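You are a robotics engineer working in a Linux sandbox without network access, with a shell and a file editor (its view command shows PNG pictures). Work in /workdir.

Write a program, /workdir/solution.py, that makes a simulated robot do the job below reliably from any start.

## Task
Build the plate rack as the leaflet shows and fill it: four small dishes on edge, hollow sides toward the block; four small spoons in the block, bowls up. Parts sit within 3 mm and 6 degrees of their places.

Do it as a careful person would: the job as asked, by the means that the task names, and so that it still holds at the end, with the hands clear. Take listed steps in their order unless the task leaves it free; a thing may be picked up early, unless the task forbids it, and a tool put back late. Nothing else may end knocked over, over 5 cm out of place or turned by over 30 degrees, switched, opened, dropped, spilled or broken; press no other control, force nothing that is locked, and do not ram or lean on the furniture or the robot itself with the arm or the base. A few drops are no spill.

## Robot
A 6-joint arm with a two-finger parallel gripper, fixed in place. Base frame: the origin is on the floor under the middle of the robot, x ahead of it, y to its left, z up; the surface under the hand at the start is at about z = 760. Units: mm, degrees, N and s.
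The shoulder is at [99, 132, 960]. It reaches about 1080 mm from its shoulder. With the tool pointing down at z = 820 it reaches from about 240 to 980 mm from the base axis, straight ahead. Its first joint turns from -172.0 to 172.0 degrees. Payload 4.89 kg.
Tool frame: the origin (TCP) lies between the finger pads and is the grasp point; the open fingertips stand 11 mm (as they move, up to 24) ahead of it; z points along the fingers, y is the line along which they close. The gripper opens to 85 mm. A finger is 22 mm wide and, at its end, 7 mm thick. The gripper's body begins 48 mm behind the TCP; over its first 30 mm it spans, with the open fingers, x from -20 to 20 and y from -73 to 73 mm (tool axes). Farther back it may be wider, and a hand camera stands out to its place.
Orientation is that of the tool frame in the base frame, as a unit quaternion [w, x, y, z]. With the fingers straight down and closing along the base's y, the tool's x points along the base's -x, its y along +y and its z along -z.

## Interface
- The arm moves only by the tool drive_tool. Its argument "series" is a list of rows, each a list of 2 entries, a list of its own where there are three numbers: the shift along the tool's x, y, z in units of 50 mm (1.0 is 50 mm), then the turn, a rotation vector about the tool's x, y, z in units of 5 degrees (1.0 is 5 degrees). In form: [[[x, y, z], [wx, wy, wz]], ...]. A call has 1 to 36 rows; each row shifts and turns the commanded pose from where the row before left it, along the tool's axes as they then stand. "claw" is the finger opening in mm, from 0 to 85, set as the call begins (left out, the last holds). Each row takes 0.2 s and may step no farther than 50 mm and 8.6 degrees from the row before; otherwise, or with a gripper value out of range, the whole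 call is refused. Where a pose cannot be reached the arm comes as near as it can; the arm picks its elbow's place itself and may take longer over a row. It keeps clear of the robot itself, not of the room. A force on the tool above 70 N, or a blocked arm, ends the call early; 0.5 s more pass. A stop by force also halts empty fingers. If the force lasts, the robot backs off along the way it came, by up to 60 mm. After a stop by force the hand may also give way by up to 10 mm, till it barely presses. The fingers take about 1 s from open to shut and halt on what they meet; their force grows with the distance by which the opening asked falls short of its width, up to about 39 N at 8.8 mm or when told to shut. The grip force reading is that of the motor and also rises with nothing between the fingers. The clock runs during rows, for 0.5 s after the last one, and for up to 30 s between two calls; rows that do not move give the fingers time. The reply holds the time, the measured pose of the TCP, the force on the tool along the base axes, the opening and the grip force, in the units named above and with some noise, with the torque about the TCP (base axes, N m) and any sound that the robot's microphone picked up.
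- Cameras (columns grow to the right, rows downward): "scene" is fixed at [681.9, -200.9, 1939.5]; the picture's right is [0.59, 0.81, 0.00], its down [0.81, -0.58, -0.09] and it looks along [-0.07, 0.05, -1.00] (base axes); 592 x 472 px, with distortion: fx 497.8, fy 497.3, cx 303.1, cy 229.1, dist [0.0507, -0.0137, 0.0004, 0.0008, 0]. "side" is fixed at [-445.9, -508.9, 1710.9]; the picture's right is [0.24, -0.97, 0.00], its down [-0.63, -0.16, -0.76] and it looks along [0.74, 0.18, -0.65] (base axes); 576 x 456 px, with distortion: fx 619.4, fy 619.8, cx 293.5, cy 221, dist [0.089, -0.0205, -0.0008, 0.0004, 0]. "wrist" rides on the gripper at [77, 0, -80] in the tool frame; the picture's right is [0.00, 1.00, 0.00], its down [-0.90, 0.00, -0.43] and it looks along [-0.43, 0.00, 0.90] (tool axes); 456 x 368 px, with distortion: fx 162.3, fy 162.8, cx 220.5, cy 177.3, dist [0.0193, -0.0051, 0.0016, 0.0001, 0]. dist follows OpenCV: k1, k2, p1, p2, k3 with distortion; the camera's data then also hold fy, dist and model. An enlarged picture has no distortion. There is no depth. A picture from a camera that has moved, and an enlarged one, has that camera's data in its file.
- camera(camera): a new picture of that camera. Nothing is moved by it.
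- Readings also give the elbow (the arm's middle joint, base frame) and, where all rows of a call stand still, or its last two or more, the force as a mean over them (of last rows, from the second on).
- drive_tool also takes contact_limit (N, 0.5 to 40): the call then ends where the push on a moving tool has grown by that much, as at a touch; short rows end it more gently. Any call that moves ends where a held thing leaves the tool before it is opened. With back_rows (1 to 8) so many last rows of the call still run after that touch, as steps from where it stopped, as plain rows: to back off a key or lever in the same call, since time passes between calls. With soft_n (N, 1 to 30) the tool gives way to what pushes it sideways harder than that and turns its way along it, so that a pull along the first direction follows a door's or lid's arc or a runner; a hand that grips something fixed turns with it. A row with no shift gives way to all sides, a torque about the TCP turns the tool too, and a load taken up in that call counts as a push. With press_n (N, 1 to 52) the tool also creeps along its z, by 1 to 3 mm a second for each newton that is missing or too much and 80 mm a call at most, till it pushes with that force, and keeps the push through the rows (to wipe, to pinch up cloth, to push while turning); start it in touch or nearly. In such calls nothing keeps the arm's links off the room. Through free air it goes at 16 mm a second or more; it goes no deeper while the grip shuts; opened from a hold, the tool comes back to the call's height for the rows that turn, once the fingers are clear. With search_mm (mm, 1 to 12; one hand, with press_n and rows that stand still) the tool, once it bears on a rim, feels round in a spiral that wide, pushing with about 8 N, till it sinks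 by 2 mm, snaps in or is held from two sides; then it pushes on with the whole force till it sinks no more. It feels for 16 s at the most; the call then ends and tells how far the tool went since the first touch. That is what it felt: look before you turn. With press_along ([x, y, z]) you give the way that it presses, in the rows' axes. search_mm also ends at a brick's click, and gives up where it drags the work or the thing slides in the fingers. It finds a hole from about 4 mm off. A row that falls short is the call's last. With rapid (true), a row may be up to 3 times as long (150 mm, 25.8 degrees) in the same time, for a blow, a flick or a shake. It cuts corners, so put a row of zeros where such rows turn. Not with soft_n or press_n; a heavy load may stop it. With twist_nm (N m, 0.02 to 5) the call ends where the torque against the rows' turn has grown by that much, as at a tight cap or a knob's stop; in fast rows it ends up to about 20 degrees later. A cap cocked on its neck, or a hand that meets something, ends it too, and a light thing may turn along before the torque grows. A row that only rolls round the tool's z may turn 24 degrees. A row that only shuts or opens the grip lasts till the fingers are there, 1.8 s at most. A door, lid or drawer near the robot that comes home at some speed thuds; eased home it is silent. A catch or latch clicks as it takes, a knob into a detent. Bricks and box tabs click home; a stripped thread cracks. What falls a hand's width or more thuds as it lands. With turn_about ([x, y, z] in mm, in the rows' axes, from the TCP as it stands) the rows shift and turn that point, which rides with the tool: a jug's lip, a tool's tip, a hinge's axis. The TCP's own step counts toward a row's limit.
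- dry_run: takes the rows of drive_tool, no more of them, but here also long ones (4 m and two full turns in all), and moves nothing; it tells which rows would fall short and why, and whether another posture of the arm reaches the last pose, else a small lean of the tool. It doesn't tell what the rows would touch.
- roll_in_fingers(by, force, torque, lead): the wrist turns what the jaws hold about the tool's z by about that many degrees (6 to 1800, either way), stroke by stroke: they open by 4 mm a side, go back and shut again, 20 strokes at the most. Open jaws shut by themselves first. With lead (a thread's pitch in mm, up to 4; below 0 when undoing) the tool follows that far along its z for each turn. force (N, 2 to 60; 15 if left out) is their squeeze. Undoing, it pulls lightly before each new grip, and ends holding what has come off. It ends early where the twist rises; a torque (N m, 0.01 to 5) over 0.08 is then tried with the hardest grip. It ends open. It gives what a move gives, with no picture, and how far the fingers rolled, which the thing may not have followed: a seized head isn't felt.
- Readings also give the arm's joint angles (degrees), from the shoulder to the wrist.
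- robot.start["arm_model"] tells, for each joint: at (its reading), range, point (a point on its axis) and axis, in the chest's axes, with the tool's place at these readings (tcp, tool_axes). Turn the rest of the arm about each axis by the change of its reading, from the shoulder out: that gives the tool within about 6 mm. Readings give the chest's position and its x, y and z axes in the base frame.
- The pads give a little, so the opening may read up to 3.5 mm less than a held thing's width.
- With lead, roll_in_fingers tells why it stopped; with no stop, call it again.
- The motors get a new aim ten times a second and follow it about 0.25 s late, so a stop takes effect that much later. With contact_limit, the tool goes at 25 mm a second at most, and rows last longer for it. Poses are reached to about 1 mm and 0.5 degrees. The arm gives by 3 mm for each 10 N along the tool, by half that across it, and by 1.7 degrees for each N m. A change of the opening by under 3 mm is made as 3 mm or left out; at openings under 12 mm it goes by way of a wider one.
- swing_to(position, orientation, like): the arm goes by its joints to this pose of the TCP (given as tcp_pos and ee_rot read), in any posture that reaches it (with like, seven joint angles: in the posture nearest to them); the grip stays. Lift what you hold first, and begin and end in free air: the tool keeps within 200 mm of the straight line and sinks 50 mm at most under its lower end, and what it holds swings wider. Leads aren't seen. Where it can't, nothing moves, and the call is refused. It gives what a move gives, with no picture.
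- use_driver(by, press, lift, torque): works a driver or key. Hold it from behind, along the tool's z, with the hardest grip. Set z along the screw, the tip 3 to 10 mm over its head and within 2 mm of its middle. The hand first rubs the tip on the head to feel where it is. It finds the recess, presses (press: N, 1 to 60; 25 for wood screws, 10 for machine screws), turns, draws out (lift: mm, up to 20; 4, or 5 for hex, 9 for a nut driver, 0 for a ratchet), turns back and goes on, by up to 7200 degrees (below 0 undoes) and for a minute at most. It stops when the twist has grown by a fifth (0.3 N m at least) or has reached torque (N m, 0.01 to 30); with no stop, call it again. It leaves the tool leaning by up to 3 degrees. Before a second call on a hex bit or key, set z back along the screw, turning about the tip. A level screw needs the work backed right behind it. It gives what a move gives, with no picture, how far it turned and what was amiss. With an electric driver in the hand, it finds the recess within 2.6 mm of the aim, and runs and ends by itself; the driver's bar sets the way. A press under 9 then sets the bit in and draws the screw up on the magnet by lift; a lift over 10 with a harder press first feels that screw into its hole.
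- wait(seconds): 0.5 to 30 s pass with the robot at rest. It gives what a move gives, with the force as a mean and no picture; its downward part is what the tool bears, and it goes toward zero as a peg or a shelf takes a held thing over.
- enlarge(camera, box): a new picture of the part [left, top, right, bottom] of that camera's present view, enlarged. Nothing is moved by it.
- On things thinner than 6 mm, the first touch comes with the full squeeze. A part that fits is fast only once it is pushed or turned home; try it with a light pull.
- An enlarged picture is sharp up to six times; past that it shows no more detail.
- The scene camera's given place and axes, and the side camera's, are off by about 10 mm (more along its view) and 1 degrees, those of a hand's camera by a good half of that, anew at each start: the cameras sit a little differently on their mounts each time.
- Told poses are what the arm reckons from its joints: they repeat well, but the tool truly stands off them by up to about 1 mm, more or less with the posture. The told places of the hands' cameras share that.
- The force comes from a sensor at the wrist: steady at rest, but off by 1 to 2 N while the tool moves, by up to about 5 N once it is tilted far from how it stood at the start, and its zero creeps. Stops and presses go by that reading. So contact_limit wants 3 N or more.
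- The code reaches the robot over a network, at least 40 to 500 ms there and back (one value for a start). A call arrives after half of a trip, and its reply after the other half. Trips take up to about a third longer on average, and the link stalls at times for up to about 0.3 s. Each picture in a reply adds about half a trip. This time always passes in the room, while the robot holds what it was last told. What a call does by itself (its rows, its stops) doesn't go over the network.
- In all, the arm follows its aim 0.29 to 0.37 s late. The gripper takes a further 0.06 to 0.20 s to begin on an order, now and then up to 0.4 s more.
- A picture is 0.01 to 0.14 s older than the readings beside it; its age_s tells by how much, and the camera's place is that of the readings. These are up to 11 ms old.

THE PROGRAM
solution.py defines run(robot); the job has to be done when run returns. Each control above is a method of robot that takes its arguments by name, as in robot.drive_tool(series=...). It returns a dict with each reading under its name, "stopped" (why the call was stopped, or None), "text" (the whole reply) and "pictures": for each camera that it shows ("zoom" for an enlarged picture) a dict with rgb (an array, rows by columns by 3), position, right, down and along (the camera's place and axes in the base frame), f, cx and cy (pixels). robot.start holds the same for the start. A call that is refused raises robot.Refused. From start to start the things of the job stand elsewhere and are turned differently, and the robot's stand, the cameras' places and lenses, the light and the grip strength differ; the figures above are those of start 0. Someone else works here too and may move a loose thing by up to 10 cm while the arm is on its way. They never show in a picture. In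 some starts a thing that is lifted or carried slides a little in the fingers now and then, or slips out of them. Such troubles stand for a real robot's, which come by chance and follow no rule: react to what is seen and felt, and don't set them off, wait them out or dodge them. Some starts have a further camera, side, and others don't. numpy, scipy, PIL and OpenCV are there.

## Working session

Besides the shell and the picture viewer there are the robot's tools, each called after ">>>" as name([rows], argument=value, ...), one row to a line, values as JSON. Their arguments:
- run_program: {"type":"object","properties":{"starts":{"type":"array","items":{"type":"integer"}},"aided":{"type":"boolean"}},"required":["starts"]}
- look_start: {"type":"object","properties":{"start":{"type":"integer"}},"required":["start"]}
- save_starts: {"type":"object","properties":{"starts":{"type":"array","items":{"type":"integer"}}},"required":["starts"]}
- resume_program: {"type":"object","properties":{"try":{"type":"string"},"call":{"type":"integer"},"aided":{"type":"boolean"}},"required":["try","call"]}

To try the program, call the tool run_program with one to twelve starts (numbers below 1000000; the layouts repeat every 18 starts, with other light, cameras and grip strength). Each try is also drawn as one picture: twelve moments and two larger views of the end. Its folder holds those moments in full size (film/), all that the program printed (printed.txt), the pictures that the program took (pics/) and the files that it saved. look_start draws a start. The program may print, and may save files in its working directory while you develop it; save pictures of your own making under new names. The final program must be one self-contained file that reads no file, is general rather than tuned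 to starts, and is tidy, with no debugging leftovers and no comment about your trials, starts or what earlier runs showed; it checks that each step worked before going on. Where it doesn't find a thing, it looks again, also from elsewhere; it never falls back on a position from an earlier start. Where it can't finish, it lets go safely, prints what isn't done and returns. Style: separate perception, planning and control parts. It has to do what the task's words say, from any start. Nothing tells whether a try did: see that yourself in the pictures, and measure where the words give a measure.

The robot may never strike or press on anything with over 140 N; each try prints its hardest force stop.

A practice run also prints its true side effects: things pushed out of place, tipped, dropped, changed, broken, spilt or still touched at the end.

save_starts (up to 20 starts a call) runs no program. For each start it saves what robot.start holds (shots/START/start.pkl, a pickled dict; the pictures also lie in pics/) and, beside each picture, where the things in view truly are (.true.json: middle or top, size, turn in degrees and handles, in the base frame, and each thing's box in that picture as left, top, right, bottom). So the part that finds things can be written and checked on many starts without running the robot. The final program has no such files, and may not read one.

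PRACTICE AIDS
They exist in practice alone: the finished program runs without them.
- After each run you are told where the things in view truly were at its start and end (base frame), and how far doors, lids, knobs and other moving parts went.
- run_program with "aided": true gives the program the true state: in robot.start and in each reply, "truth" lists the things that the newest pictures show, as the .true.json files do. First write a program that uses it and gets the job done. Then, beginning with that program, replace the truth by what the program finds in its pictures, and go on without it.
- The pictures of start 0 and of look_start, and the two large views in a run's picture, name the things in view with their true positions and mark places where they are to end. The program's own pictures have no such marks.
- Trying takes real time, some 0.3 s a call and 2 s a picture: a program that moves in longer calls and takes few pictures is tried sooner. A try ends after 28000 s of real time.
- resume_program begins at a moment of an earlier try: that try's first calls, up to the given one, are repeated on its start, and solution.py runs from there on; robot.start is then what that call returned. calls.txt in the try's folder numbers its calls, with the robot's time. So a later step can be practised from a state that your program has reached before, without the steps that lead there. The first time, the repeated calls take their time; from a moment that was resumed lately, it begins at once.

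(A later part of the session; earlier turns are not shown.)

>>> run_program(starts=[22,30,32,34,38,39,40,41,42,43], aided=true)

```text
start 22: the program ran to its end; ended at 299 s after 189 calls; force stops 0; side effects: none; picture: runs/033_start22/film.png
truly, at the start (base frame, mm): plate rack base middle [650.0, -340.0, 776.0], turned -135.0 degrees; wire divider middle [500.0, -490.0, 833.0], turned -135.0 degrees; wire divider middle [477.0, -513.0, 833.0], turned -135.0 degrees; wire divider middle [454.0, -536.0, 833.0], turned -135.0 degrees; wire divider middle [432.0, -558.0, 833.0], turned -135.0 degrees; wire divider middle [409.0, -581.0, 833.0], turned -135.0 degrees; small steel dish middle [926.0, 21.0, 777.0], turned 43.0 degrees; small steel dish middle [804.0, -92.0, 777.0], turned 43.0 degrees; small steel dish middle [1085.0, -74.0, 777.0], turned -145.0 degrees; small steel dish middle [957.0, -231.0, 777.0], turned 52.0 degrees; spoon block middle [491.0, -296.0, 790.0], turned 101.0 degrees; small steel spoon middle [353.0, -570.0, 778.0], turned -135.0 degrees; small steel spoon middle [331.0, -593.0, 778.0], turned -135.0 degrees; small steel spoon middle [308.0, -615.0, 778.0], turned -135.0 degrees; small steel spoon middle [286.0, -638.0, 778.0], turned -135.0 degrees
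truly, at the end (base frame, mm): plate rack base middle [650.0, -340.0, 776.0], turned -135.0 degrees; wire divider middle [500.0, -490.0, 833.0], turned -135.0 degrees; wire divider middle [477.0, -513.0, 833.0], turned -135.0 degrees; wire divider middle [454.0, -536.0, 833.0], turned -135.0 degrees; wire divider middle [432.0, -558.0, 833.0], turned -135.0 degrees; wire divider middle [409.0, -581.0, 833.0], turned -135.0 degrees; small steel dish middle [926.0, 21.0, 777.0], turned 43.0 degrees; small steel dish middle [804.0, -92.0, 777.0], turned 43.0 degrees; small steel dish middle [1085.0, -74.0, 777.0], turned -145.0 degrees; small steel dish middle [957.0, -231.0, 777.0], turned 52.0 degrees; spoon block middle [491.0, -296.0, 790.0], turned 101.0 degrees; small steel spoon middle [353.0, -570.0, 778.0], turned -135.0 degrees; small steel spoon middle [331.0, -593.0, 778.0], turned -135.0 degrees; small steel spoon middle [308.0, -615.0, 778.0], turned -135.0 degrees; small steel spoon middle [286.0, -638.0, 778.0], turned -135.0 degrees; plate rack leaflet middle [732.0, -520.0, 893.0], turned -135.0 degrees
t299 Not done, since the hand camera could not be measured. Not on the rack: 5 x divider, 1 x block, 4 x dish, 4 x spoon.

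start 30: the program ran to its end; ended at 352 s after 190 calls; force stops 0; side effects: none; picture: runs/033_start30/film.png
truly, at the start (base frame, mm): plate rack base middle [452.0, -272.0, 776.0], turned -130.0 degrees; wire divider middle [323.0, -455.0, 833.0], turned -135.0 degrees; wire divider middle [300.0, -478.0, 833.0], turned -135.0 degrees; wire divider middle [278.0, -500.0, 833.0], turned -135.0 degrees; wire divider middle [255.0, -523.0, 833.0], turned -135.0 degrees; wire divider middle [232.0, -545.0, 833.0], turned -135.0 degrees; small steel dish middle [767.0, 39.0, 777.0], turned 44.0 degrees; small steel dish middle [647.0, -76.0, 777.0], turned 44.0 degrees; small steel dish middle [890.0, -91.0, 777.0], turned 44.0 degrees; small steel dish middle [762.0, -195.0, 777.0], turned 44.0 degrees; spoon block middle [216.0, -383.0, 798.0], turned -36.0 degrees; small steel spoon middle [177.0, -535.0, 778.0], turned -135.0 degrees; small steel spoon middle [154.0, -557.0, 778.0], turned -135.0 degrees; small steel spoon middle [132.0, -580.0, 778.0], turned -135.0 degrees; small steel spoon middle [109.0, -603.0, 778.0], turned -135.0 degrees; large blue board middle [765.0, -78.0, 764.0], turned -136.0 degrees
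truly, at the end (base frame, mm): plate rack base middle [452.0, -272.0, 776.0], turned -130.0 degrees; wire divider middle [323.0, -455.0, 833.0], turned -135.0 degrees; wire divider middle [300.0, -478.0, 833.0], turned -135.0 degrees; wire divider middle [278.0, -500.0, 833.0], turned -135.0 degrees; wire divider middle [255.0, -523.0, 833.0], turned -135.0 degrees; wire divider middle [232.0, -545.0, 833.0], turned -135.0 degrees; small steel dish middle [767.0, 39.0, 777.0], turned 44.0 degrees; small steel dish middle [647.0, -76.0, 777.0], turned 44.0 degrees; small steel dish middle [890.0, -91.0, 777.0], turned 44.0 degrees; small steel dish middle [762.0, -195.0, 777.0], turned 44.0 degrees; spoon block middle [216.0, -383.0, 798.0], turned -36.0 degrees; small steel spoon middle [177.0, -535.0, 778.0], turned -135.0 degrees; small steel spoon middle [154.0, -557.0, 778.0], turned -135.0 degrees; small steel spoon middle [132.0, -580.0, 778.0], turned -135.0 degrees; small steel spoon middle [109.0, -603.0, 778.0], turned -135.0 degrees; plate rack leaflet middle [574.0, -472.0, 893.0], turned -135.0 degrees
t352 Not done, since the hand camera could not be measured. Not on the rack: 5 x divider, 1 x block, 4 x dish, 4 x spoon.

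start 32: the program ran to its end; ended at 346 s after 190 calls; force stops 0; side effects: none; picture: runs/033_start32/film.png
truly, at the start (base frame, mm): plate rack base middle [571.0, -263.0, 776.0], turned -138.0 degrees; wire divider middle [429.0, -420.0, 833.0], turned -135.0 degrees; wire divider middle [406.0, -442.0, 833.0], turned -135.0 degrees; wire divider middle [384.0, -465.0, 833.0], turned -135.0 degrees; wire divider middle [361.0, -487.0, 833.0], turned -135.0 degrees; wire divider middle [338.0, -510.0, 833.0], turned -135.0 degrees; small steel dish middle [825.0, 89.0, 777.0], turned 49.0 degrees; small steel dish middle [717.0, -37.0, 777.0], turned 49.0 degrees; small steel dish middle [1008.0, 22.0, 777.0], turned -136.0 degrees; small steel dish middle [843.0, -145.0, 777.0], turned 49.0 degrees; spoon block middle [332.0, -323.0, 798.0], turned -40.0 degrees; small steel spoon middle [283.0, -499.0, 778.0], turned -135.0 degrees; small steel spoon middle [260.0, -522.0, 778.0], turned -135.0 degrees; small steel spoon middle [238.0, -545.0, 778.0], turned -135.0 degrees; small steel spoon middle [215.0, -567.0, 778.0], turned -135.0 degrees; small blue board middle [315.0, -477.0, 771.0], turned -135.0 degrees
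truly, at the end (base frame, mm): plate rack base middle [571.0, -263.0, 776.0], turned -138.0 degrees; wire divider middle [429.0, -420.0, 833.0], turned -135.0 degrees; wire divider middle [406.0, -442.0, 833.0], turned -135.0 degrees; wire divider middle [384.0, -465.0, 833.0], turned -135.0 degrees; wire divider middle [361.0, -487.0, 833.0], turned -135.0 degrees; wire divider middle [338.0, -510.0, 833.0], turned -135.0 degrees; small steel dish middle [825.0, 89.0, 777.0], turned 49.0 degrees; small steel dish middle [717.0, -37.0, 777.0], turned 49.0 degrees; small steel dish middle [1008.0, 22.0, 777.0], turned -136.0 degrees; small steel dish middle [843.0, -145.0, 777.0], turned 49.0 degrees; spoon block middle [332.0, -323.0, 798.0], turned -40.0 degrees; small steel spoon middle [283.0, -499.0, 778.0], turned -135.0 degrees; small steel spoon middle [260.0, -522.0, 778.0], turned -135.0 degrees; small steel spoon middle [238.0, -545.0, 778.0], turned -135.0 degrees; small steel spoon middle [215.0, -567.0, 778.0], turned -135.0 degrees; plate rack leaflet middle [661.0, -449.0, 893.0], turned -135.0 degrees
t346 Not done, since the hand camera could not be measured. Not on the rack: 5 x divider, 1 x block, 4 x dish, 4 x spoon.

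start 34: the program ran to its end; ended at 300 s after 190 calls; force stops 0; side effects: none; picture: runs/033_start34/film.png
truly, at the start (base frame, mm): plate rack base middle [625.0, -332.0, 776.0], turned -134.0 degrees; wire divider middle [500.0, -490.0, 833.0], turned -135.0 degrees; wire divider middle [477.0, -513.0, 833.0], turned -135.0 degrees; wire divider middle [454.0, -536.0, 833.0], turned -135.0 degrees; wire divider middle [432.0, -558.0, 833.0], turned -135.0 degrees; wire divider middle [409.0, -581.0, 833.0], turned -135.0 degrees; small steel dish middle [928.0, 7.0, 777.0], turned 37.0 degrees; small steel dish middle [795.0, -93.0, 777.0], turned 37.0 degrees; small steel dish middle [1028.0, -126.0, 777.0], turned 37.0 degrees; small steel dish middle [954.0, -294.0, 775.0], turned -147.0 degrees; spoon block middle [373.0, -443.0, 798.0], turned -45.0 degrees; small steel spoon middle [354.0, -570.0, 778.0], turned -135.0 degrees; small steel spoon middle [331.0, -593.0, 778.0], turned -135.0 degrees; small steel spoon middle [308.0, -615.0, 778.0], turned -135.0 degrees; small steel spoon middle [286.0, -638.0, 778.0], turned -135.0 degrees; small blue board middle [385.0, -548.0, 771.0], turned -135.0 degrees
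truly, at the end (base frame, mm): plate rack base middle [625.0, -332.0, 776.0], turned -134.0 degrees; wire divider middle [500.0, -490.0, 833.0], turned -135.0 degrees; wire divider middle [477.0, -513.0, 833.0], turned -135.0 degrees; wire divider middle [454.0, -536.0, 833.0], turned -135.0 degrees; wire divider middle [432.0, -558.0, 833.0], turned -135.0 degrees; wire divider middle [409.0, -581.0, 833.0], turned -135.0 degrees; small steel dish middle [928.0, 7.0, 777.0], turned 37.0 degrees; small steel dish middle [795.0, -93.0, 777.0], turned 37.0 degrees; small steel dish middle [1028.0, -126.0, 777.0], turned 37.0 degrees; small steel dish middle [954.0, -294.0, 775.0], turned -147.0 degrees; spoon block middle [373.0, -443.0, 798.0], turned -45.0 degrees; small steel spoon middle [354.0, -570.0, 778.0], turned -135.0 degrees; small steel spoon middle [331.0, -593.0, 778.0], turned -135.0 degrees; small steel spoon middle [308.0, -615.0, 778.0], turned -135.0 degrees; small steel spoon middle [286.0, -638.0, 778.0], turned -135.0 degrees; plate rack leaflet middle [732.0, -520.0, 893.0], turned -135.0 degrees
t300 Not done, since the hand camera could not be measured. Not on the rack: 5 x divider, 1 x block, 4 x dish, 4 x spoon.

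start 38: the program ran to its end; ended at 309 s after 189 calls; force stops 0; side effects: none; picture: runs/033_start38/film.png
truly, at the start (base frame, mm): plate rack base middle [526.0, -202.0, 776.0], turned -144.0 degrees; wire divider middle [394.0, -384.0, 833.0], turned -135.0 degrees; wire divider middle [371.0, -407.0, 833.0], turned -135.0 degrees; wire divider middle [348.0, -429.0, 833.0], turned -135.0 degrees; wire divider middle [326.0, -452.0, 833.0], turned -135.0 degrees; wire divider middle [303.0, -475.0, 833.0], turned -135.0 degrees; small steel dish middle [800.0, 118.0, 777.0], turned 45.0 degrees; small steel dish middle [683.0, 0.0, 777.0], turned 45.0 degrees; small steel dish middle [1005.0, 10.0, 777.0], turned -126.0 degrees; small steel dish middle [859.0, -168.0, 777.0], turned 48.0 degrees; spoon block middle [267.0, -337.0, 798.0], turned -45.0 degrees; small steel spoon middle [248.0, -464.0, 778.0], turned -135.0 degrees; small steel spoon middle [225.0, -487.0, 778.0], turned -135.0 degrees; small steel spoon middle [202.0, -509.0, 778.0], turned -135.0 degrees; small steel spoon middle [180.0, -532.0, 778.0], turned -135.0 degrees; large blue board middle [801.0, 0.0, 764.0], turned -135.0 degrees
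truly, at the end (base frame, mm): plate rack base middle [526.0, -202.0, 776.0], turned -144.0 degrees; wire divider middle [394.0, -384.0, 833.0], turned -135.0 degrees; wire divider middle [371.0, -407.0, 833.0], turned -135.0 degrees; wire divider middle [348.0, -429.0, 833.0], turned -135.0 degrees; wire divider middle [326.0, -452.0, 833.0], turned -135.0 degrees; wire divider middle [303.0, -475.0, 833.0], turned -135.0 degrees; small steel dish middle [800.0, 118.0, 777.0], turned 45.0 degrees; small steel dish middle [683.0, 0.0, 777.0], turned 45.0 degrees; small steel dish middle [1005.0, 10.0, 777.0], turned -126.0 degrees; small steel dish middle [859.0, -168.0, 777.0], turned 48.0 degrees; spoon block middle [267.0, -337.0, 798.0], turned -45.0 degrees; small steel spoon middle [248.0, -464.0, 778.0], turned -135.0 degrees; small steel spoon middle [225.0, -487.0, 778.0], turned -135.0 degrees; small steel spoon middle [202.0, -509.0, 778.0], turned -135.0 degrees; small steel spoon middle [180.0, -532.0, 778.0], turned -135.0 degrees; plate rack leaflet middle [617.0, -425.0, 893.0], turned -136.0 degrees
t309 Not done, since the hand camera could not be measured. Not on the rack: 5 x divider, 1 x block, 4 x dish, 4 x spoon.

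start 39: the program ran to its end; ended at 298 s after 189 calls; force stops 0; side effects: none; picture: runs/033_start39/film.png
truly, at the start (base frame, mm): plate rack base middle [544.0, -233.0, 776.0], turned -135.0 degrees; wire divider middle [394.0, -384.0, 833.0], turned -135.0 degrees; wire divider middle [371.0, -407.0, 833.0], turned -135.0 degrees; wire divider middle [348.0, -429.0, 833.0], turned -135.0 degrees; wire divider middle [326.0, -452.0, 833.0], turned -135.0 degrees; wire divider middle [303.0, -475.0, 833.0], turned -135.0 degrees; small steel dish middle [811.0, 118.0, 777.0], turned 46.0 degrees; small steel dish middle [696.0, -1.0, 777.0], turned 46.0 degrees; small steel dish middle [986.0, -35.0, 777.0], turned -113.0 degrees; small steel dish middle [838.0, -145.0, 777.0], turned 53.0 degrees; spoon block middle [342.0, -253.0, 796.0], turned -66.0 degrees; small steel spoon middle [248.0, -464.0, 778.0], turned -135.0 degrees; small steel spoon middle [225.0, -487.0, 778.0], turned -135.0 degrees; small steel spoon middle [202.0, -509.0, 778.0], turned -135.0 degrees; small steel spoon middle [180.0, -532.0, 778.0], turned -135.0 degrees; plate rack leaflet middle [626.0, -413.0, 893.0], turned -135.0 degrees
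truly, at the end (base frame, mm): plate rack base middle [544.0, -233.0, 776.0], turned -135.0 degrees; wire divider middle [394.0, -384.0, 833.0], turned -135.0 degrees; wire divider middle [371.0, -407.0, 833.0], turned -135.0 degrees; wire divider middle [348.0, -429.0, 833.0], turned -135.0 degrees; wire divider middle [326.0, -452.0, 833.0], turned -135.0 degrees; wire divider middle [303.0, -475.0, 833.0], turned -135.0 degrees; small steel dish middle [811.0, 118.0, 777.0], turned 46.0 degrees; small steel dish middle [696.0, -1.0, 777.0], turned 46.0 degrees; small steel dish middle [986.0, -35.0, 777.0], turned -113.0 degrees; small steel dish middle [838.0, -145.0, 777.0], turned 53.0 degrees; spoon block middle [342.0, -253.0, 796.0], turned -66.0 degrees; small steel spoon middle [248.0, -464.0, 778.0], turned -135.0 degrees; small steel spoon middle [225.0, -487.0, 778.0], turned -135.0 degrees; small steel spoon middle [202.0, -509.0, 778.0], turned -135.0 degrees; small steel spoon middle [180.0, -532.0, 778.0], turned -135.0 degrees; plate rack leaflet middle [626.0, -413.0, 893.0], turned -135.0 degrees
t298 Not done, since the hand camera could not be measured. Not on the rack: 5 x divider, 1 x block, 4 x dish, 4 x spoon.

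start 40: the program ran to its end; ended at 392 s after 189 calls; force stops 0; side effects: none; picture: runs/033_start40/film.png
truly, at the start (base frame, mm): plate rack base middle [651.0, -339.0, 776.0], turned -135.0 degrees; wire divider middle [500.0, -490.0, 833.0], turned -135.0 degrees; wire divider middle [477.0, -513.0, 833.0], turned -135.0 degrees; wire divider middle [454.0, -536.0, 833.0], turned -135.0 degrees; wire divider middle [432.0, -558.0, 833.0], turned -135.0 degrees; wire divider middle [409.0, -581.0, 833.0], turned -135.0 degrees; small steel dish middle [926.0, 21.0, 777.0], turned 43.0 degrees; small steel dish middle [804.0, -92.0, 777.0], turned 43.0 degrees; small steel dish middle [1085.0, -74.0, 777.0], turned -145.0 degrees; small steel dish middle [957.0, -231.0, 777.0], turned 52.0 degrees; spoon block middle [491.0, -296.0, 790.0], turned 101.0 degrees; small steel spoon middle [354.0, -570.0, 778.0], turned -135.0 degrees; small steel spoon middle [331.0, -593.0, 778.0], turned -135.0 degrees; small steel spoon middle [308.0, -615.0, 778.0], turned -135.0 degrees; small steel spoon middle [286.0, -638.0, 778.0], turned -135.0 degrees; large blue board middle [921.0, -96.0, 764.0], turned -137.0 degrees
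truly, at the end (base frame, mm): plate rack base middle [651.0, -339.0, 776.0], turned -135.0 degrees; wire divider middle [500.0, -490.0, 833.0], turned -135.0 degrees; wire divider middle [477.0, -513.0, 833.0], turned -135.0 degrees; wire divider middle [454.0, -536.0, 833.0], turned -135.0 degrees; wire divider middle [432.0, -558.0, 833.0], turned -135.0 degrees; wire divider middle [409.0, -581.0, 833.0], turned -135.0 degrees; small steel dish middle [926.0, 21.0, 777.0], turned 43.0 degrees; small steel dish middle [804.0, -92.0, 777.0], turned 43.0 degrees; small steel dish middle [1085.0, -74.0, 777.0], turned -145.0 degrees; small steel dish middle [957.0, -231.0, 777.0], turned 52.0 degrees; spoon block middle [491.0, -296.0, 790.0], turned 101.0 degrees; small steel spoon middle [354.0, -570.0, 778.0], turned -135.0 degrees; small steel spoon middle [331.0, -593.0, 778.0], turned -135.0 degrees; small steel spoon middle [308.0, -615.0, 778.0], turned -135.0 degrees; small steel spoon middle [286.0, -638.0, 778.0], turned -135.0 degrees; plate rack leaflet middle [732.0, -520.0, 893.0], turned -135.0 degrees
t392 Not done, since the hand camera could not be measured. Not on the rack: 5 x divider, 1 x block, 4 x dish, 4 x spoon.

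start 41: the program ran to its end; ended at 297 s after 185 calls; force stops 0; side effects: none; picture: runs/033_start41/film.png
truly, at the start (base frame, mm): plate rack base middle [644.0, -330.0, 776.0], turned -137.0 degrees; wire divider middle [500.0, -490.0, 833.0], turned -135.0 degrees; wire divider middle [477.0, -513.0, 833.0], turned -135.0 degrees; wire divider middle [454.0, -536.0, 833.0], turned -135.0 degrees; wire divider middle [432.0, -558.0, 833.0], turned -135.0 degrees; wire divider middle [409.0, -581.0, 833.0], turned -135.0 degrees; small steel dish middle [929.0, 10.0, 777.0], turned 46.0 degrees; small steel dish middle [814.0, -109.0, 777.0], turned 46.0 degrees; small steel dish middle [1048.0, -105.0, 777.0], turned 46.0 degrees; small steel dish middle [985.0, -289.0, 776.0], turned -141.0 degrees; spoon block middle [381.0, -416.0, 798.0], turned 162.0 degrees; small steel spoon middle [354.0, -570.0, 778.0], turned -135.0 degrees; small steel spoon middle [331.0, -593.0, 778.0], turned -135.0 degrees; small steel spoon middle [308.0, -615.0, 778.0], turned -135.0 degrees; small steel spoon middle [286.0, -638.0, 778.0], turned -135.0 degrees; small blue board middle [385.0, -548.0, 771.0], turned -135.0 degrees
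truly, at the end (base frame, mm): plate rack base middle [644.0, -330.0, 776.0], turned -137.0 degrees; wire divider middle [500.0, -490.0, 833.0], turned -135.0 degrees; wire divider middle [477.0, -513.0, 833.0], turned -135.0 degrees; wire divider middle [454.0, -536.0, 833.0], turned -135.0 degrees; wire divider middle [432.0, -558.0, 833.0], turned -135.0 degrees; wire divider middle [409.0, -581.0, 833.0], turned -135.0 degrees; small steel dish middle [929.0, 10.0, 777.0], turned 46.0 degrees; small steel dish middle [814.0, -109.0, 777.0], turned 46.0 degrees; small steel dish middle [1048.0, -105.0, 777.0], turned 46.0 degrees; small steel dish middle [985.0, -289.0, 776.0], turned -141.0 degrees; spoon block middle [381.0, -416.0, 798.0], turned 162.0 degrees; small steel spoon middle [354.0, -570.0, 778.0], turned -135.0 degrees; small steel spoon middle [331.0, -593.0, 778.0], turned -135.0 degrees; small steel spoon middle [308.0, -615.0, 778.0], turned -135.0 degrees; small steel spoon middle [286.0, -638.0, 778.0], turned -135.0 degrees; plate rack leaflet middle [732.0, -520.0, 893.0], turned -135.0 degrees
t297 Not done, since the hand camera could not be measured. Not on the rack: 5 x divider, 1 x block, 4 x dish, 4 x spoon.

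start 42: the program ran to its end; ended at 299 s after 189 calls; force stops 0; side effects: none; picture: runs/033_start42/film.png
truly, at the start (base frame, mm): plate rack base middle [509.0, -269.0, 776.0], turned -135.0 degrees; wire divider middle [358.0, -420.0, 833.0], turned -135.0 degrees; wire divider middle [336.0, -442.0, 833.0], turned -135.0 degrees; wire divider middle [313.0, -465.0, 833.0], turned -135.0 degrees; wire divider middle [290.0, -487.0, 833.0], turned -135.0 degrees; wire divider middle [268.0, -510.0, 833.0], turned -135.0 degrees; small steel dish middle [765.0, 74.0, 777.0], turned 45.0 degrees; small steel dish middle [648.0, -44.0, 777.0], turned 45.0 degrees; small steel dish middle [938.0, -47.0, 777.0], turned 80.0 degrees; small steel dish middle [798.0, -208.0, 777.0], turned -124.0 degrees; spoon block middle [344.0, -240.0, 790.0], turned 110.0 degrees; small steel spoon middle [212.0, -499.0, 778.0], turned -135.0 degrees; small steel spoon middle [190.0, -522.0, 778.0], turned -135.0 degrees; small steel spoon middle [167.0, -545.0, 778.0], turned -135.0 degrees; small steel spoon middle [144.0, -567.0, 778.0], turned -135.0 degrees; small blue board middle [244.0, -477.0, 771.0], turned -135.0 degrees
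truly, at the end (base frame, mm): plate rack base middle [509.0, -269.0, 776.0], turned -135.0 degrees; wire divider middle [358.0, -420.0, 833.0], turned -135.0 degrees; wire divider middle [336.0, -442.0, 833.0], turned -135.0 degrees; wire divider middle [313.0, -465.0, 833.0], turned -135.0 degrees; wire divider middle [290.0, -487.0, 833.0], turned -135.0 degrees; wire divider middle [268.0, -510.0, 833.0], turned -135.0 degrees; small steel dish middle [765.0, 74.0, 777.0], turned 45.0 degrees; small steel dish middle [648.0, -44.0, 777.0], turned 45.0 degrees; small steel dish middle [938.0, -47.0, 777.0], turned 80.0 degrees; small steel dish middle [798.0, -208.0, 777.0], turned -124.0 degrees; spoon block middle [344.0, -240.0, 790.0], turned 110.0 degrees; small steel spoon middle [212.0, -499.0, 778.0], turned -135.0 degrees; small steel spoon middle [190.0, -522.0, 778.0], turned -135.0 degrees; small steel spoon middle [167.0, -545.0, 778.0], turned -135.0 degrees; small steel spoon middle [144.0, -567.0, 778.0], turned -135.0 degrees; plate rack leaflet middle [590.0, -449.0, 893.0], turned -135.0 degrees
t298 Not done, since the hand camera could not be measured. Not on the rack: 5 x divider, 1 x block, 4 x dish, 4 x spoon.

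start 43: the program ran to its end; ended at 333 s after 190 calls; force stops 0; side effects: none; picture: runs/033_start43/film.png
truly, at the start (base frame, mm): plate rack base middle [580.0, -269.0, 776.0], turned -135.0 degrees; wire divider middle [429.0, -420.0, 833.0], turned -135.0 degrees; wire divider middle [406.0, -442.0, 833.0], turned -135.0 degrees; wire divider middle [384.0, -465.0, 833.0], turned -135.0 degrees; wire divider middle [361.0, -487.0, 833.0], turned -135.0 degrees; wire divider middle [338.0, -510.0, 833.0], turned -135.0 degrees; small steel dish middle [852.0, 81.0, 777.0], turned 40.0 degrees; small steel dish middle [724.0, -25.0, 777.0], turned 40.0 degrees; small steel dish middle [1025.0, -78.0, 777.0], turned -34.0 degrees; small steel dish middle [831.0, -153.0, 777.0], turned 40.0 degrees; spoon block middle [315.0, -332.0, 798.0], turned -64.0 degrees; small steel spoon middle [283.0, -499.0, 778.0], turned -135.0 degrees; small steel spoon middle [260.0, -522.0, 778.0], turned -135.0 degrees; small steel spoon middle [238.0, -545.0, 778.0], turned -135.0 degrees; small steel spoon middle [215.0, -567.0, 778.0], turned -135.0 degrees; large blue board middle [841.0, -36.0, 764.0], turned -140.0 degrees
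truly, at the end (base frame, mm): plate rack base middle [580.0, -269.0, 776.0], turned -135.0 degrees; wire divider middle [429.0, -420.0, 833.0], turned -135.0 degrees; wire divider middle [406.0, -442.0, 833.0], turned -135.0 degrees; wire divider middle [384.0, -465.0, 833.0], turned -135.0 degrees; wire divider middle [361.0, -487.0, 833.0], turned -135.0 degrees; wire divider middle [338.0, -510.0, 833.0], turned -135.0 degrees; small steel dish middle [852.0, 81.0, 777.0], turned 40.0 degrees; small steel dish middle [724.0, -25.0, 777.0], turned 40.0 degrees; small steel dish middle [1025.0, -78.0, 777.0], turned -34.0 degrees; small steel dish middle [831.0, -153.0, 777.0], turned 40.0 degrees; spoon block middle [315.0, -332.0, 798.0], turned -64.0 degrees; small steel spoon middle [283.0, -499.0, 778.0], turned -135.0 degrees; small steel spoon middle [260.0, -522.0, 778.0], turned -135.0 degrees; small steel spoon middle [238.0, -545.0, 778.0], turned -135.0 degrees; small steel spoon middle [215.0, -567.0, 778.0], turned -135.0 degrees; plate rack leaflet middle [661.0, -449.0, 893.0], turned -135.0 degrees
t333 Not done, since the hand camera could not be measured. Not on the rack: 5 x divider, 1 x block, 4 x dish, 4 x spoon.
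```

```bash
cd /workdir; ls; ls runs | tail -30; wc -l src/*; cat runs/033_start22/debug.txt | head -80
```

```text
dev
mont.py
pics
runs
shots
solution.py
src
start0
tab.py
029_start21
029_start23
029_start24
030_start25
030_start26
030_start28
030_start29
030_start30
030_start31
030_start32
030_start33
031_start30
032_start22
032_start29
032_start30
032_start32
032_start34
032_start35
032_start36
032_start37
033_start22
033_start30
033_start32
033_start34
033_start38
033_start39
033_start40
033_start41
033_start42
033_start43
  117 src/00_geometry.py
  197 src/10_parts.py
   27 src/15_hand.py
  171 src/20_perception.py
  280 src/22_search.py
  442 src/30_planning.py
  153 src/40_control.py
  203 src/50_scout.py
  231 src/60_build.py
 1821 total
t41 calibrated [10, 10, 10, 10, 10] [ 3.42  5.72 -1.57] [ 0.57 -0.35 -0.17] base [ 650.33 -338.73  780.22] -135.06 err 0.21
t97   stock 9s blo 0.79(491,-294,819) dis 0.85(803,-91,786) dis 0.81(956,-230,784) dis 0.80(925,20,785) dis 0.73(1086,-74,784) spo 0.82(308,-614,779) spo 0.80(353,-568,779) spo 0.78(285,-636,779) spo 0.78(330,-591,779) div 0.52(451,-537,895) div 0.52(474,-514,894) div 0.49(406,-582,894) div 0.48(497,-491,894) div 0.47(430,-558,890)
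t299 !! Not done, since the hand camera could not be measured. Not on the rack: 5 x divider, 1 x block, 4 x dish, 4 x spoon.
```

```bash
cd /workdir; cat src/00_geometry.py src/10_parts.py src/15_hand.py
```

```text
"""Builds the plate rack of the leaflet and fills it with four dishes and four spoons.

Lengths are in mm, angles in degrees, forces in N.  A pose is a 4 x 4 matrix; without
further words it is given in the robot's base frame.
"""
import itertools
from functools import cached_property
from typing import Callable, NamedTuple

import cv2
import numpy as np
from scipy import fft, ndimage
from scipy.optimize import least_squares
from scipy.spatial.distance import cdist
from scipy.spatial.transform import Rotation

TABLE, BOARD = 760, 8   # the height of the table, and that of the boards which may lie on it

# ----------------------------------------------------------------------------------------
# Geometry
# ----------------------------------------------------------------------------------------

EX, EY, UP = np.eye(3)


def unit(vector):
    vector = np.asarray(vector, float)
    return vector / np.linalg.norm(vector, axis=-1, keepdims=True)


def pose(rotation=np.eye(3), place=(0, 0, 0)):
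    result = np.eye(4)
    result[:3, :3] = rotation
    result[:3, 3] = place
    return result


def rotation(vector):
    """The matrix of a rotation vector in degrees."""
    return cv2.Rodrigues(np.radians(np.asarray(vector, float)))[0]


def rotation_vector(matrix):
    return Rotation.from_matrix(matrix[:3, :3]).as_rotvec(degrees=True)


def shift(*vector):
    return pose(place=np.ravel(vector))


def turn(axis, degrees):
    return pose(rotation(unit(axis) * degrees))


def nudge(six):
    """The pose of three shifts and a rotation vector."""
    return pose(rotation(six[3:]), six[:3])


def inverse(a):
    return pose(a[:3, :3].T, -a[:3, :3].T @ a[:3, 3])


def apply(a, points):
    return np.asarray(points, float) @ a[:3, :3].T + a[:3, 3]


def frame(place, z, x):
    """A pose whose z axis is z and whose x axis is as near to x as can be."""
    z = unit(z)
    x = unit(np.asarray(x, float) - z * np.dot(x, z))
    return pose(np.c_[x, np.cross(z, x), z], place)


def heading(degrees):
    return np.array([np.cos(np.radians(degrees)), np.sin(np.radians(degrees)), 0.0])


def bearing(vector):
    return np.degrees(np.arctan2(vector[1], vector[0]))


def level(vector):
    return unit([vector[0], vector[1], 0.0])


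def angle_between(a, b):
    return np.degrees(np.arccos(np.clip(np.dot(unit(a), unit(b)), -1, 1)))


def apart(a, b):
    """The distance and the angle between two poses."""
    return np.linalg.norm(a[:3, 3] - b[:3, 3]), np.linalg.norm(rotation_vector(inverse(a) @ b))


def blend(a, b, share):
    spin = rotation_vector(inverse(a) @ b)
    return pose(a[:3, :3] @ rotation(spin * share), a[:3, 3] + share * (b[:3, 3] - a[:3, 3]))


def corners(*ranges):
    return np.array(list(itertools.product(*ranges)), float)


def line(a, b, step, spin):
    """Poses from a to b that are at most this step and this turn apart."""
    distance, angle = apart(a, b)
    count = int(max(1, np.ceil(distance / step), np.ceil(angle / spin)))
    return [blend(a, b, (i + 1) / count) for i in range(count)]


def lines(poses, step, spin):
    return [between for a, b in zip(poses, poses[1:]) for between in line(a, b, step, spin)]


def turn_at(point, axis, degrees):
    return shift(point) @ turn(axis, degrees) @ shift(-np.asarray(point))


# ----------------------------------------------------------------------------------------
# The parts: their outlines, their bulk and their places on the rack
# ----------------------------------------------------------------------------------------
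# An outline has one row for each spot on an edge: place, direction, and a wire's radius.


def polyline(points, step, radius=0.0, closed=False):
    points, rows = np.asarray(points, float), []
    for a, b in zip(points, np.roll(points, -1, 0) if closed else points[1:]):
        count = max(1, round(np.linalg.norm(b - a) / step))
        rows += [np.r_[a + (b - a) * (i + 0.5) / count, unit(b - a), radius] for i in range(count)]
    return np.array(rows)


def arc(centre, first, second, count, begin=0, end=360, radius=0.0):
    """Part of the ellipse with the half axes first and second."""
    angles = np.radians(begin + (np.arange(count) + 0.5) / count * (end - begin))[:, None]
    cos, sin = np.cos(angles), np.sin(angles)
    return np.c_[centre + cos * first + sin * second, unit(cos * second - sin * first), np.full(count, radius)]


def rectangle(centre, half_x, half_y, step):
    signs = np.array([[-1, -1, 0], [1, -1, 0], [1, 1, 0], [-1, 1, 0]])
    return polyline(centre + signs * [half_x, half_y, 0], step, closed=True)


def moved_outline(a, rows):
    return np.c_[apply(a, rows[:, :3]), rows[:, 3:6] @ a[:3, :3].T, rows[:, 6]]


def balls(points, radius):
    return np.c_[points, np.full(len(points), float(radius))]


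def beads(a, b, count, radius):
    return balls(np.linspace(a, b, count), radius)


def moved_balls(a, spheres):
    return np.c_[apply(a, spheres[:, :3]), spheres[:, 3]]


class Solid(NamedTuple):
    """A box, or a cylinder about z if it is a disc."""
    pose: np.ndarray
    half: tuple
    disc: bool = False


def distances(spheres, solids):
    """How far each ball is from the nearest solid."""
    if not solids:
        return np.full(len(spheres), np.inf)
    poses = np.array([solid.pose for solid in solids])
    half = np.array([solid.half for solid in solids], float)
    discs = np.array([solid.disc for solid in solids])
    local = np.abs((spheres[:, :3] - poses[:, None, :3, 3]) @ poses[:, :3, :3])
    local[discs, :, 0] = np.hypot(local[discs, :, 0], local[discs, :, 1])
    local[discs, :, 1] = 0
    beyond = local - half[:, None]
    gaps = np.linalg.norm(np.maximum(beyond, 0), axis=2) + np.minimum(beyond.max(2), 0)
    return gaps.min(0) - spheres[:, 3]


class Kind:
    """A kind of thing: its outline, solids for when it stands, and balls for when it is carried."""

    def __init__(self, name, outline, solids, spheres=None, twin=None):
        self.name, self.outline, self.solids, self.balls = name, outline, solids, spheres
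        self.twins = [np.eye(4)] if twin is None else [np.eye(4), turn(twin, 180)]
        self.middle = (outline[:, :3].min(0) + outline[:, :3].max(0)) / 2
        self.normal = np.linalg.svd(outline[:, :3] - outline[:, :3].mean(0), full_matrices=False)[2][2]

    def hull(self, where, margin=0.0):
        """The corners of a box round a thing of this kind."""
        points = self.outline[:, :3]
        return apply(where, corners(*zip(points.min(0) - margin, points.max(0) + margin)))

    def bulk(self, where):
        return [solid._replace(pose=where @ solid.pose) for solid in self.solids]

    def lowest(self, where):
        return min(solid.pose[2, 3] - np.abs(solid.pose[2, :3]) @ solid.half for solid in self.bulk(where))


# The base: origin in the middle of its top, x toward the dowels.
BASE_HEIGHT, HOLE_Y, HOLE_RADIUS, HOLE_DEPTH = 20, 58, 3.2, 14
DOWEL_X, DOWEL_Y, DOWEL_HEIGHT, RIB_Y = 90, 35, 12, 36
DIVIDER_ROW = (-125, -95, -65, -35, -5)
HOLES = corners(DIVIDER_ROW, [-HOLE_Y, HOLE_Y], [0])
BASE = Kind('base', rectangle((0, 0, 0), 150, 75, 7), [Solid(shift(0, 0, -10), (150, 75, 10))]
            + [Solid(shift(DOWEL_X, y, 6), (4, 4, 6), True) for y in (-DOWEL_Y, DOWEL_Y)]
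            + [Solid(shift(-65, y, 3.5), (74, 4, 3.5)) for y in (-RIB_Y, RIB_Y)], twin=UP)


def base_silhouette(eye):
    """The base's outline from an eye given in its axes: where a side shows, its lower edge."""
    rows = BASE.outline.copy()
    rows[((eye - rows[:, :3]) * np.cross(rows[:, 3:6], UP)).sum(1) > 0, 2] -= BASE_HEIGHT
    return rows


# A divider: origin in the middle of its top bar, x along the bar, legs down.
WIRE, LEG, CROSSBAR = 2.8, 127, 80.2
WIRES = np.r_[
    polyline([[-48, 0, 0], [48, 0, 0]], 5, WIRE),
    polyline([[-54, 0, -CROSSBAR], [54, 0, -CROSSBAR]], 6, WIRE),
    polyline([[-58, 0, -11], [-58, 0, 5 - LEG]], 6, WIRE),
    polyline([[58, 0, -11], [58, 0, 5 - LEG]], 6, WIRE),
    arc([48, 0, -10], 10 * EX, 10 * UP, 3, 0, 90, WIRE),
    arc([-48, 0, -10], 10 * EX, 10 * UP, 3, 90, 180, WIRE)]
DIVIDER = Kind('divider', WIRES, [Solid(shift(0, 0, -62), (61, 3, 65))],
               balls(np.r_[WIRES[::2, :3], corners([-58, 58], [0], [4 - LEG])], 4), UP)
SOCKETS = Solid(shift(0, 0, -118), (70, 18, 10))

# The block: origin in the middle of its top, x along its row of slots.
BLOCK_HEIGHT, SLOT_DEPTH = 60, 44
SLOT_ROW = (-45, -15, 15, 45)
BLOCK = Kind('block', np.concatenate(
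    [rectangle((0, 0, 0), 60, 20, 4)] + [rectangle((x, 0, 0), 2.5, 6.3, 3) for x in SLOT_ROW]),
    [Solid(shift(0, 0, -30), (60, 20, 30))],
    balls(corners([-52, -26, 0, 26, 52], [-12, 12], [-8, -30, -52]), 12), UP)

# A dish: origin in the middle of its rim, z out of the hollow.
RIM, BRIM, FLOOR, DISH_HEIGHT = 70.5, 58.5, 51, 18
DISH = Kind('dish', arc([0, 0, -0.7], 69.8 * EX, 69.8 * EY, 90),
            [Solid(shift(0, 0, -9), (RIM, RIM, 9), True)],
            np.r_[balls(arc([0, 0, -2], 66 * EX, 66 * EY, 20)[:, :3], 6),
                  balls(arc([0, 0, -10], 44 * EX, 44 * EY, 12)[:, :3], 10)])


def dish_profile(eye):
    """What shows of a dish from an eye in its rim's plane, given in its axes: its wall's sides and its floor."""
    facing, half = bearing(eye), np.degrees(np.arccos(BRIM / np.hypot(*eye[:2])))
    walls = [polyline([BRIM * heading(degrees) - 1.5 * UP, FLOOR * heading(degrees) - DISH_HEIGHT * UP], 1.5)[1:-1]
             for degrees in (facing - half, facing + half)]
    return np.concatenate(walls + [arc(-DISH_HEIGHT * UP, FLOOR * EX, FLOOR * EY, 24, facing - half + 12, facing + half - 12)])


# A spoon: origin in its middle, x toward the bowl, z across its flat.
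SPOON_END, BOWL = 68, ([47.7, 0, 1.1], 20.4 * EX, 13.1 * EY)
SPOON = Kind('spoon', np.concatenate(
    [polyline([[30, 3.5 * s, 1], [-12, 5.5 * s, 1], [-65.5, 5.5 * s, 1], [-68, 3.5 * s, 1], [-68, 0, 1]], 3)
     for s in (1, -1)] + [arc(*BOWL, 28, -155, 155)]),
    [Solid(shift(-19, 0, 0), (49, 5.5, 1.5)), Solid(shift(48.5, 0, 0), (19.5, 13, 3))],
    np.r_[balls(corners(range(-63, 40, 14), [0], [0]), 6), balls(corners([42, 56], [0], [0]), 13)], EX)

# What shows of a spoon between the fingers: the handle's two ends and the shoulders of the bowl.
HELD_SPOON = np.concatenate(
    [polyline(np.multiply(points, [1, side, 1]), step) for side in (1, -1) for points, step in (
        ([[-36, 5.5, 1], [-65.5, 5.5, 1]], 2), ([[-68, 3.5, 1], [-68, 0, 1]], 0.8),
        ([[10, 4.45, 1], [26, 3.7, 1]], 2), ([[30, 2.5, 1], [30, 0, 1]], 0.8))]
    + [arc(*BOWL, 4, *ends) for ends in ((143, 160), (-160, -143))])

STEEL = (DIVIDER, DISH, SPOON)

# The leaflet on its stand: origin in the middle of its foot, x to its right, y toward its back.
# Its outline is the boldest of its print: the base in the plan view and in the six pictures.
SHEET, LEAFLET_HEIGHT = turn(EX, 60), 266
PICTURED_BASES = ((-138.5, 171, 1), (-38, 150.5, 1), (63, 158, 1), (163.5, 149.5, 1), (-139, 25, 1), (-7.5, 19, 1.5))
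LEAFLET = Kind('leaflet', moved_outline(SHEET, np.concatenate(
    [rectangle((126, 70.3, 0), 25.8, 51.6, 6)]
    + [polyline([x, y, 0] + size * np.array([[-57.7, 33, 0], [0, 0, 0], [33.5, 14.2, 0]]), 6)
       for x, y, size in PICTURED_BASES])),
    [Solid(SHEET @ shift(0, 154, -3), (214, 154, 6)), Solid(shift(0, 170, 110), (210, 40, 110))])


class Place:
    """Where on the base the leaflet wants a part, and the height below which it is hidden there."""

    def __init__(self, kind, where, sunk=0):
        self.kind, self.pose, self.sunk = kind, where, sunk


# The leaflet's steps, in their order.
STEPS = [
    [Place(DIVIDER, frame([x, 0, LEG - HOLE_DEPTH], UP, EY)) for x in DIVIDER_ROW],
    [Place(BLOCK, frame([DOWEL_X, 0, BLOCK_HEIGHT], UP, EY))],
    [Place(DISH, frame([x + 22.7, 0, RIM], EX, UP)) for x in DIVIDER_ROW[-2::-1]],
    [Place(SPOON, frame([DOWEL_X, y, BLOCK_HEIGHT - SLOT_DEPTH + SPOON_END], EY, UP), BLOCK_HEIGHT) for y in SLOT_ROW]]
PLACES = [place for step in STEPS for place in step]


def above(height, where, rows):
    """The rows of an outline that lie above a height when it has that pose."""
    return rows[apply(where, rows[:, :3])[:, 2] > height]


def rack_outline(built, eye):
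    """What shows well of the rack from an eye given in the base's axes: base, free holes and block."""
    parts = [base_silhouette(eye)]
    for place in STEPS[0]:
        if place not in built:
            parts += [arc([place.pose[0, 3], y, 0], HOLE_RADIUS * EX, HOLE_RADIUS * EY, 8) for y in (-HOLE_Y, HOLE_Y)]
    return np.concatenate(parts + [moved_outline(place.pose, BLOCK.outline) for place in built if place.kind is BLOCK])


# ----------------------------------------------------------------------------------------
# The hand, in the tool's axes
# ----------------------------------------------------------------------------------------

FINGER_WIDTH, FINGER_THICKNESS = 22, 7
TOOL_DOWN = pose(np.diag([-1.0, 1.0, -1.0]))
HAND_CAMERA = frame([77, 0, -80], [-0.4305, 0, 0.9026], EY)
PALM = np.r_[beads([0, 0, -262], [0, 0, -92], 8, 43),
             beads([0, -48, -66], [0, 48, -66], 7, 23),
             beads([0, -22, -38], [0, 22, -38], 3, 17),
             beads([45, 0, -118], [80, 0, -92], 2, 32)]


def fingertip(opening):
    """How far the fingertips stand ahead of the tool's origin: they swing on links."""
    return np.sqrt(57.5 ** 2 - (opening / 2 - 5.6) ** 2) - 32.9


def fingers(opening):
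    return balls(corners([-5, 5], [-opening / 2 - 5, opening / 2 + 5], fingertip(opening) - np.arange(8, 50, 12)), 8.5)


def finger_corners(opening):
    outside = opening / 2 + FINGER_THICKNESS
    return corners([-FINGER_WIDTH / 2, FINGER_WIDTH / 2], [-outside, outside], [fingertip(opening)])
```

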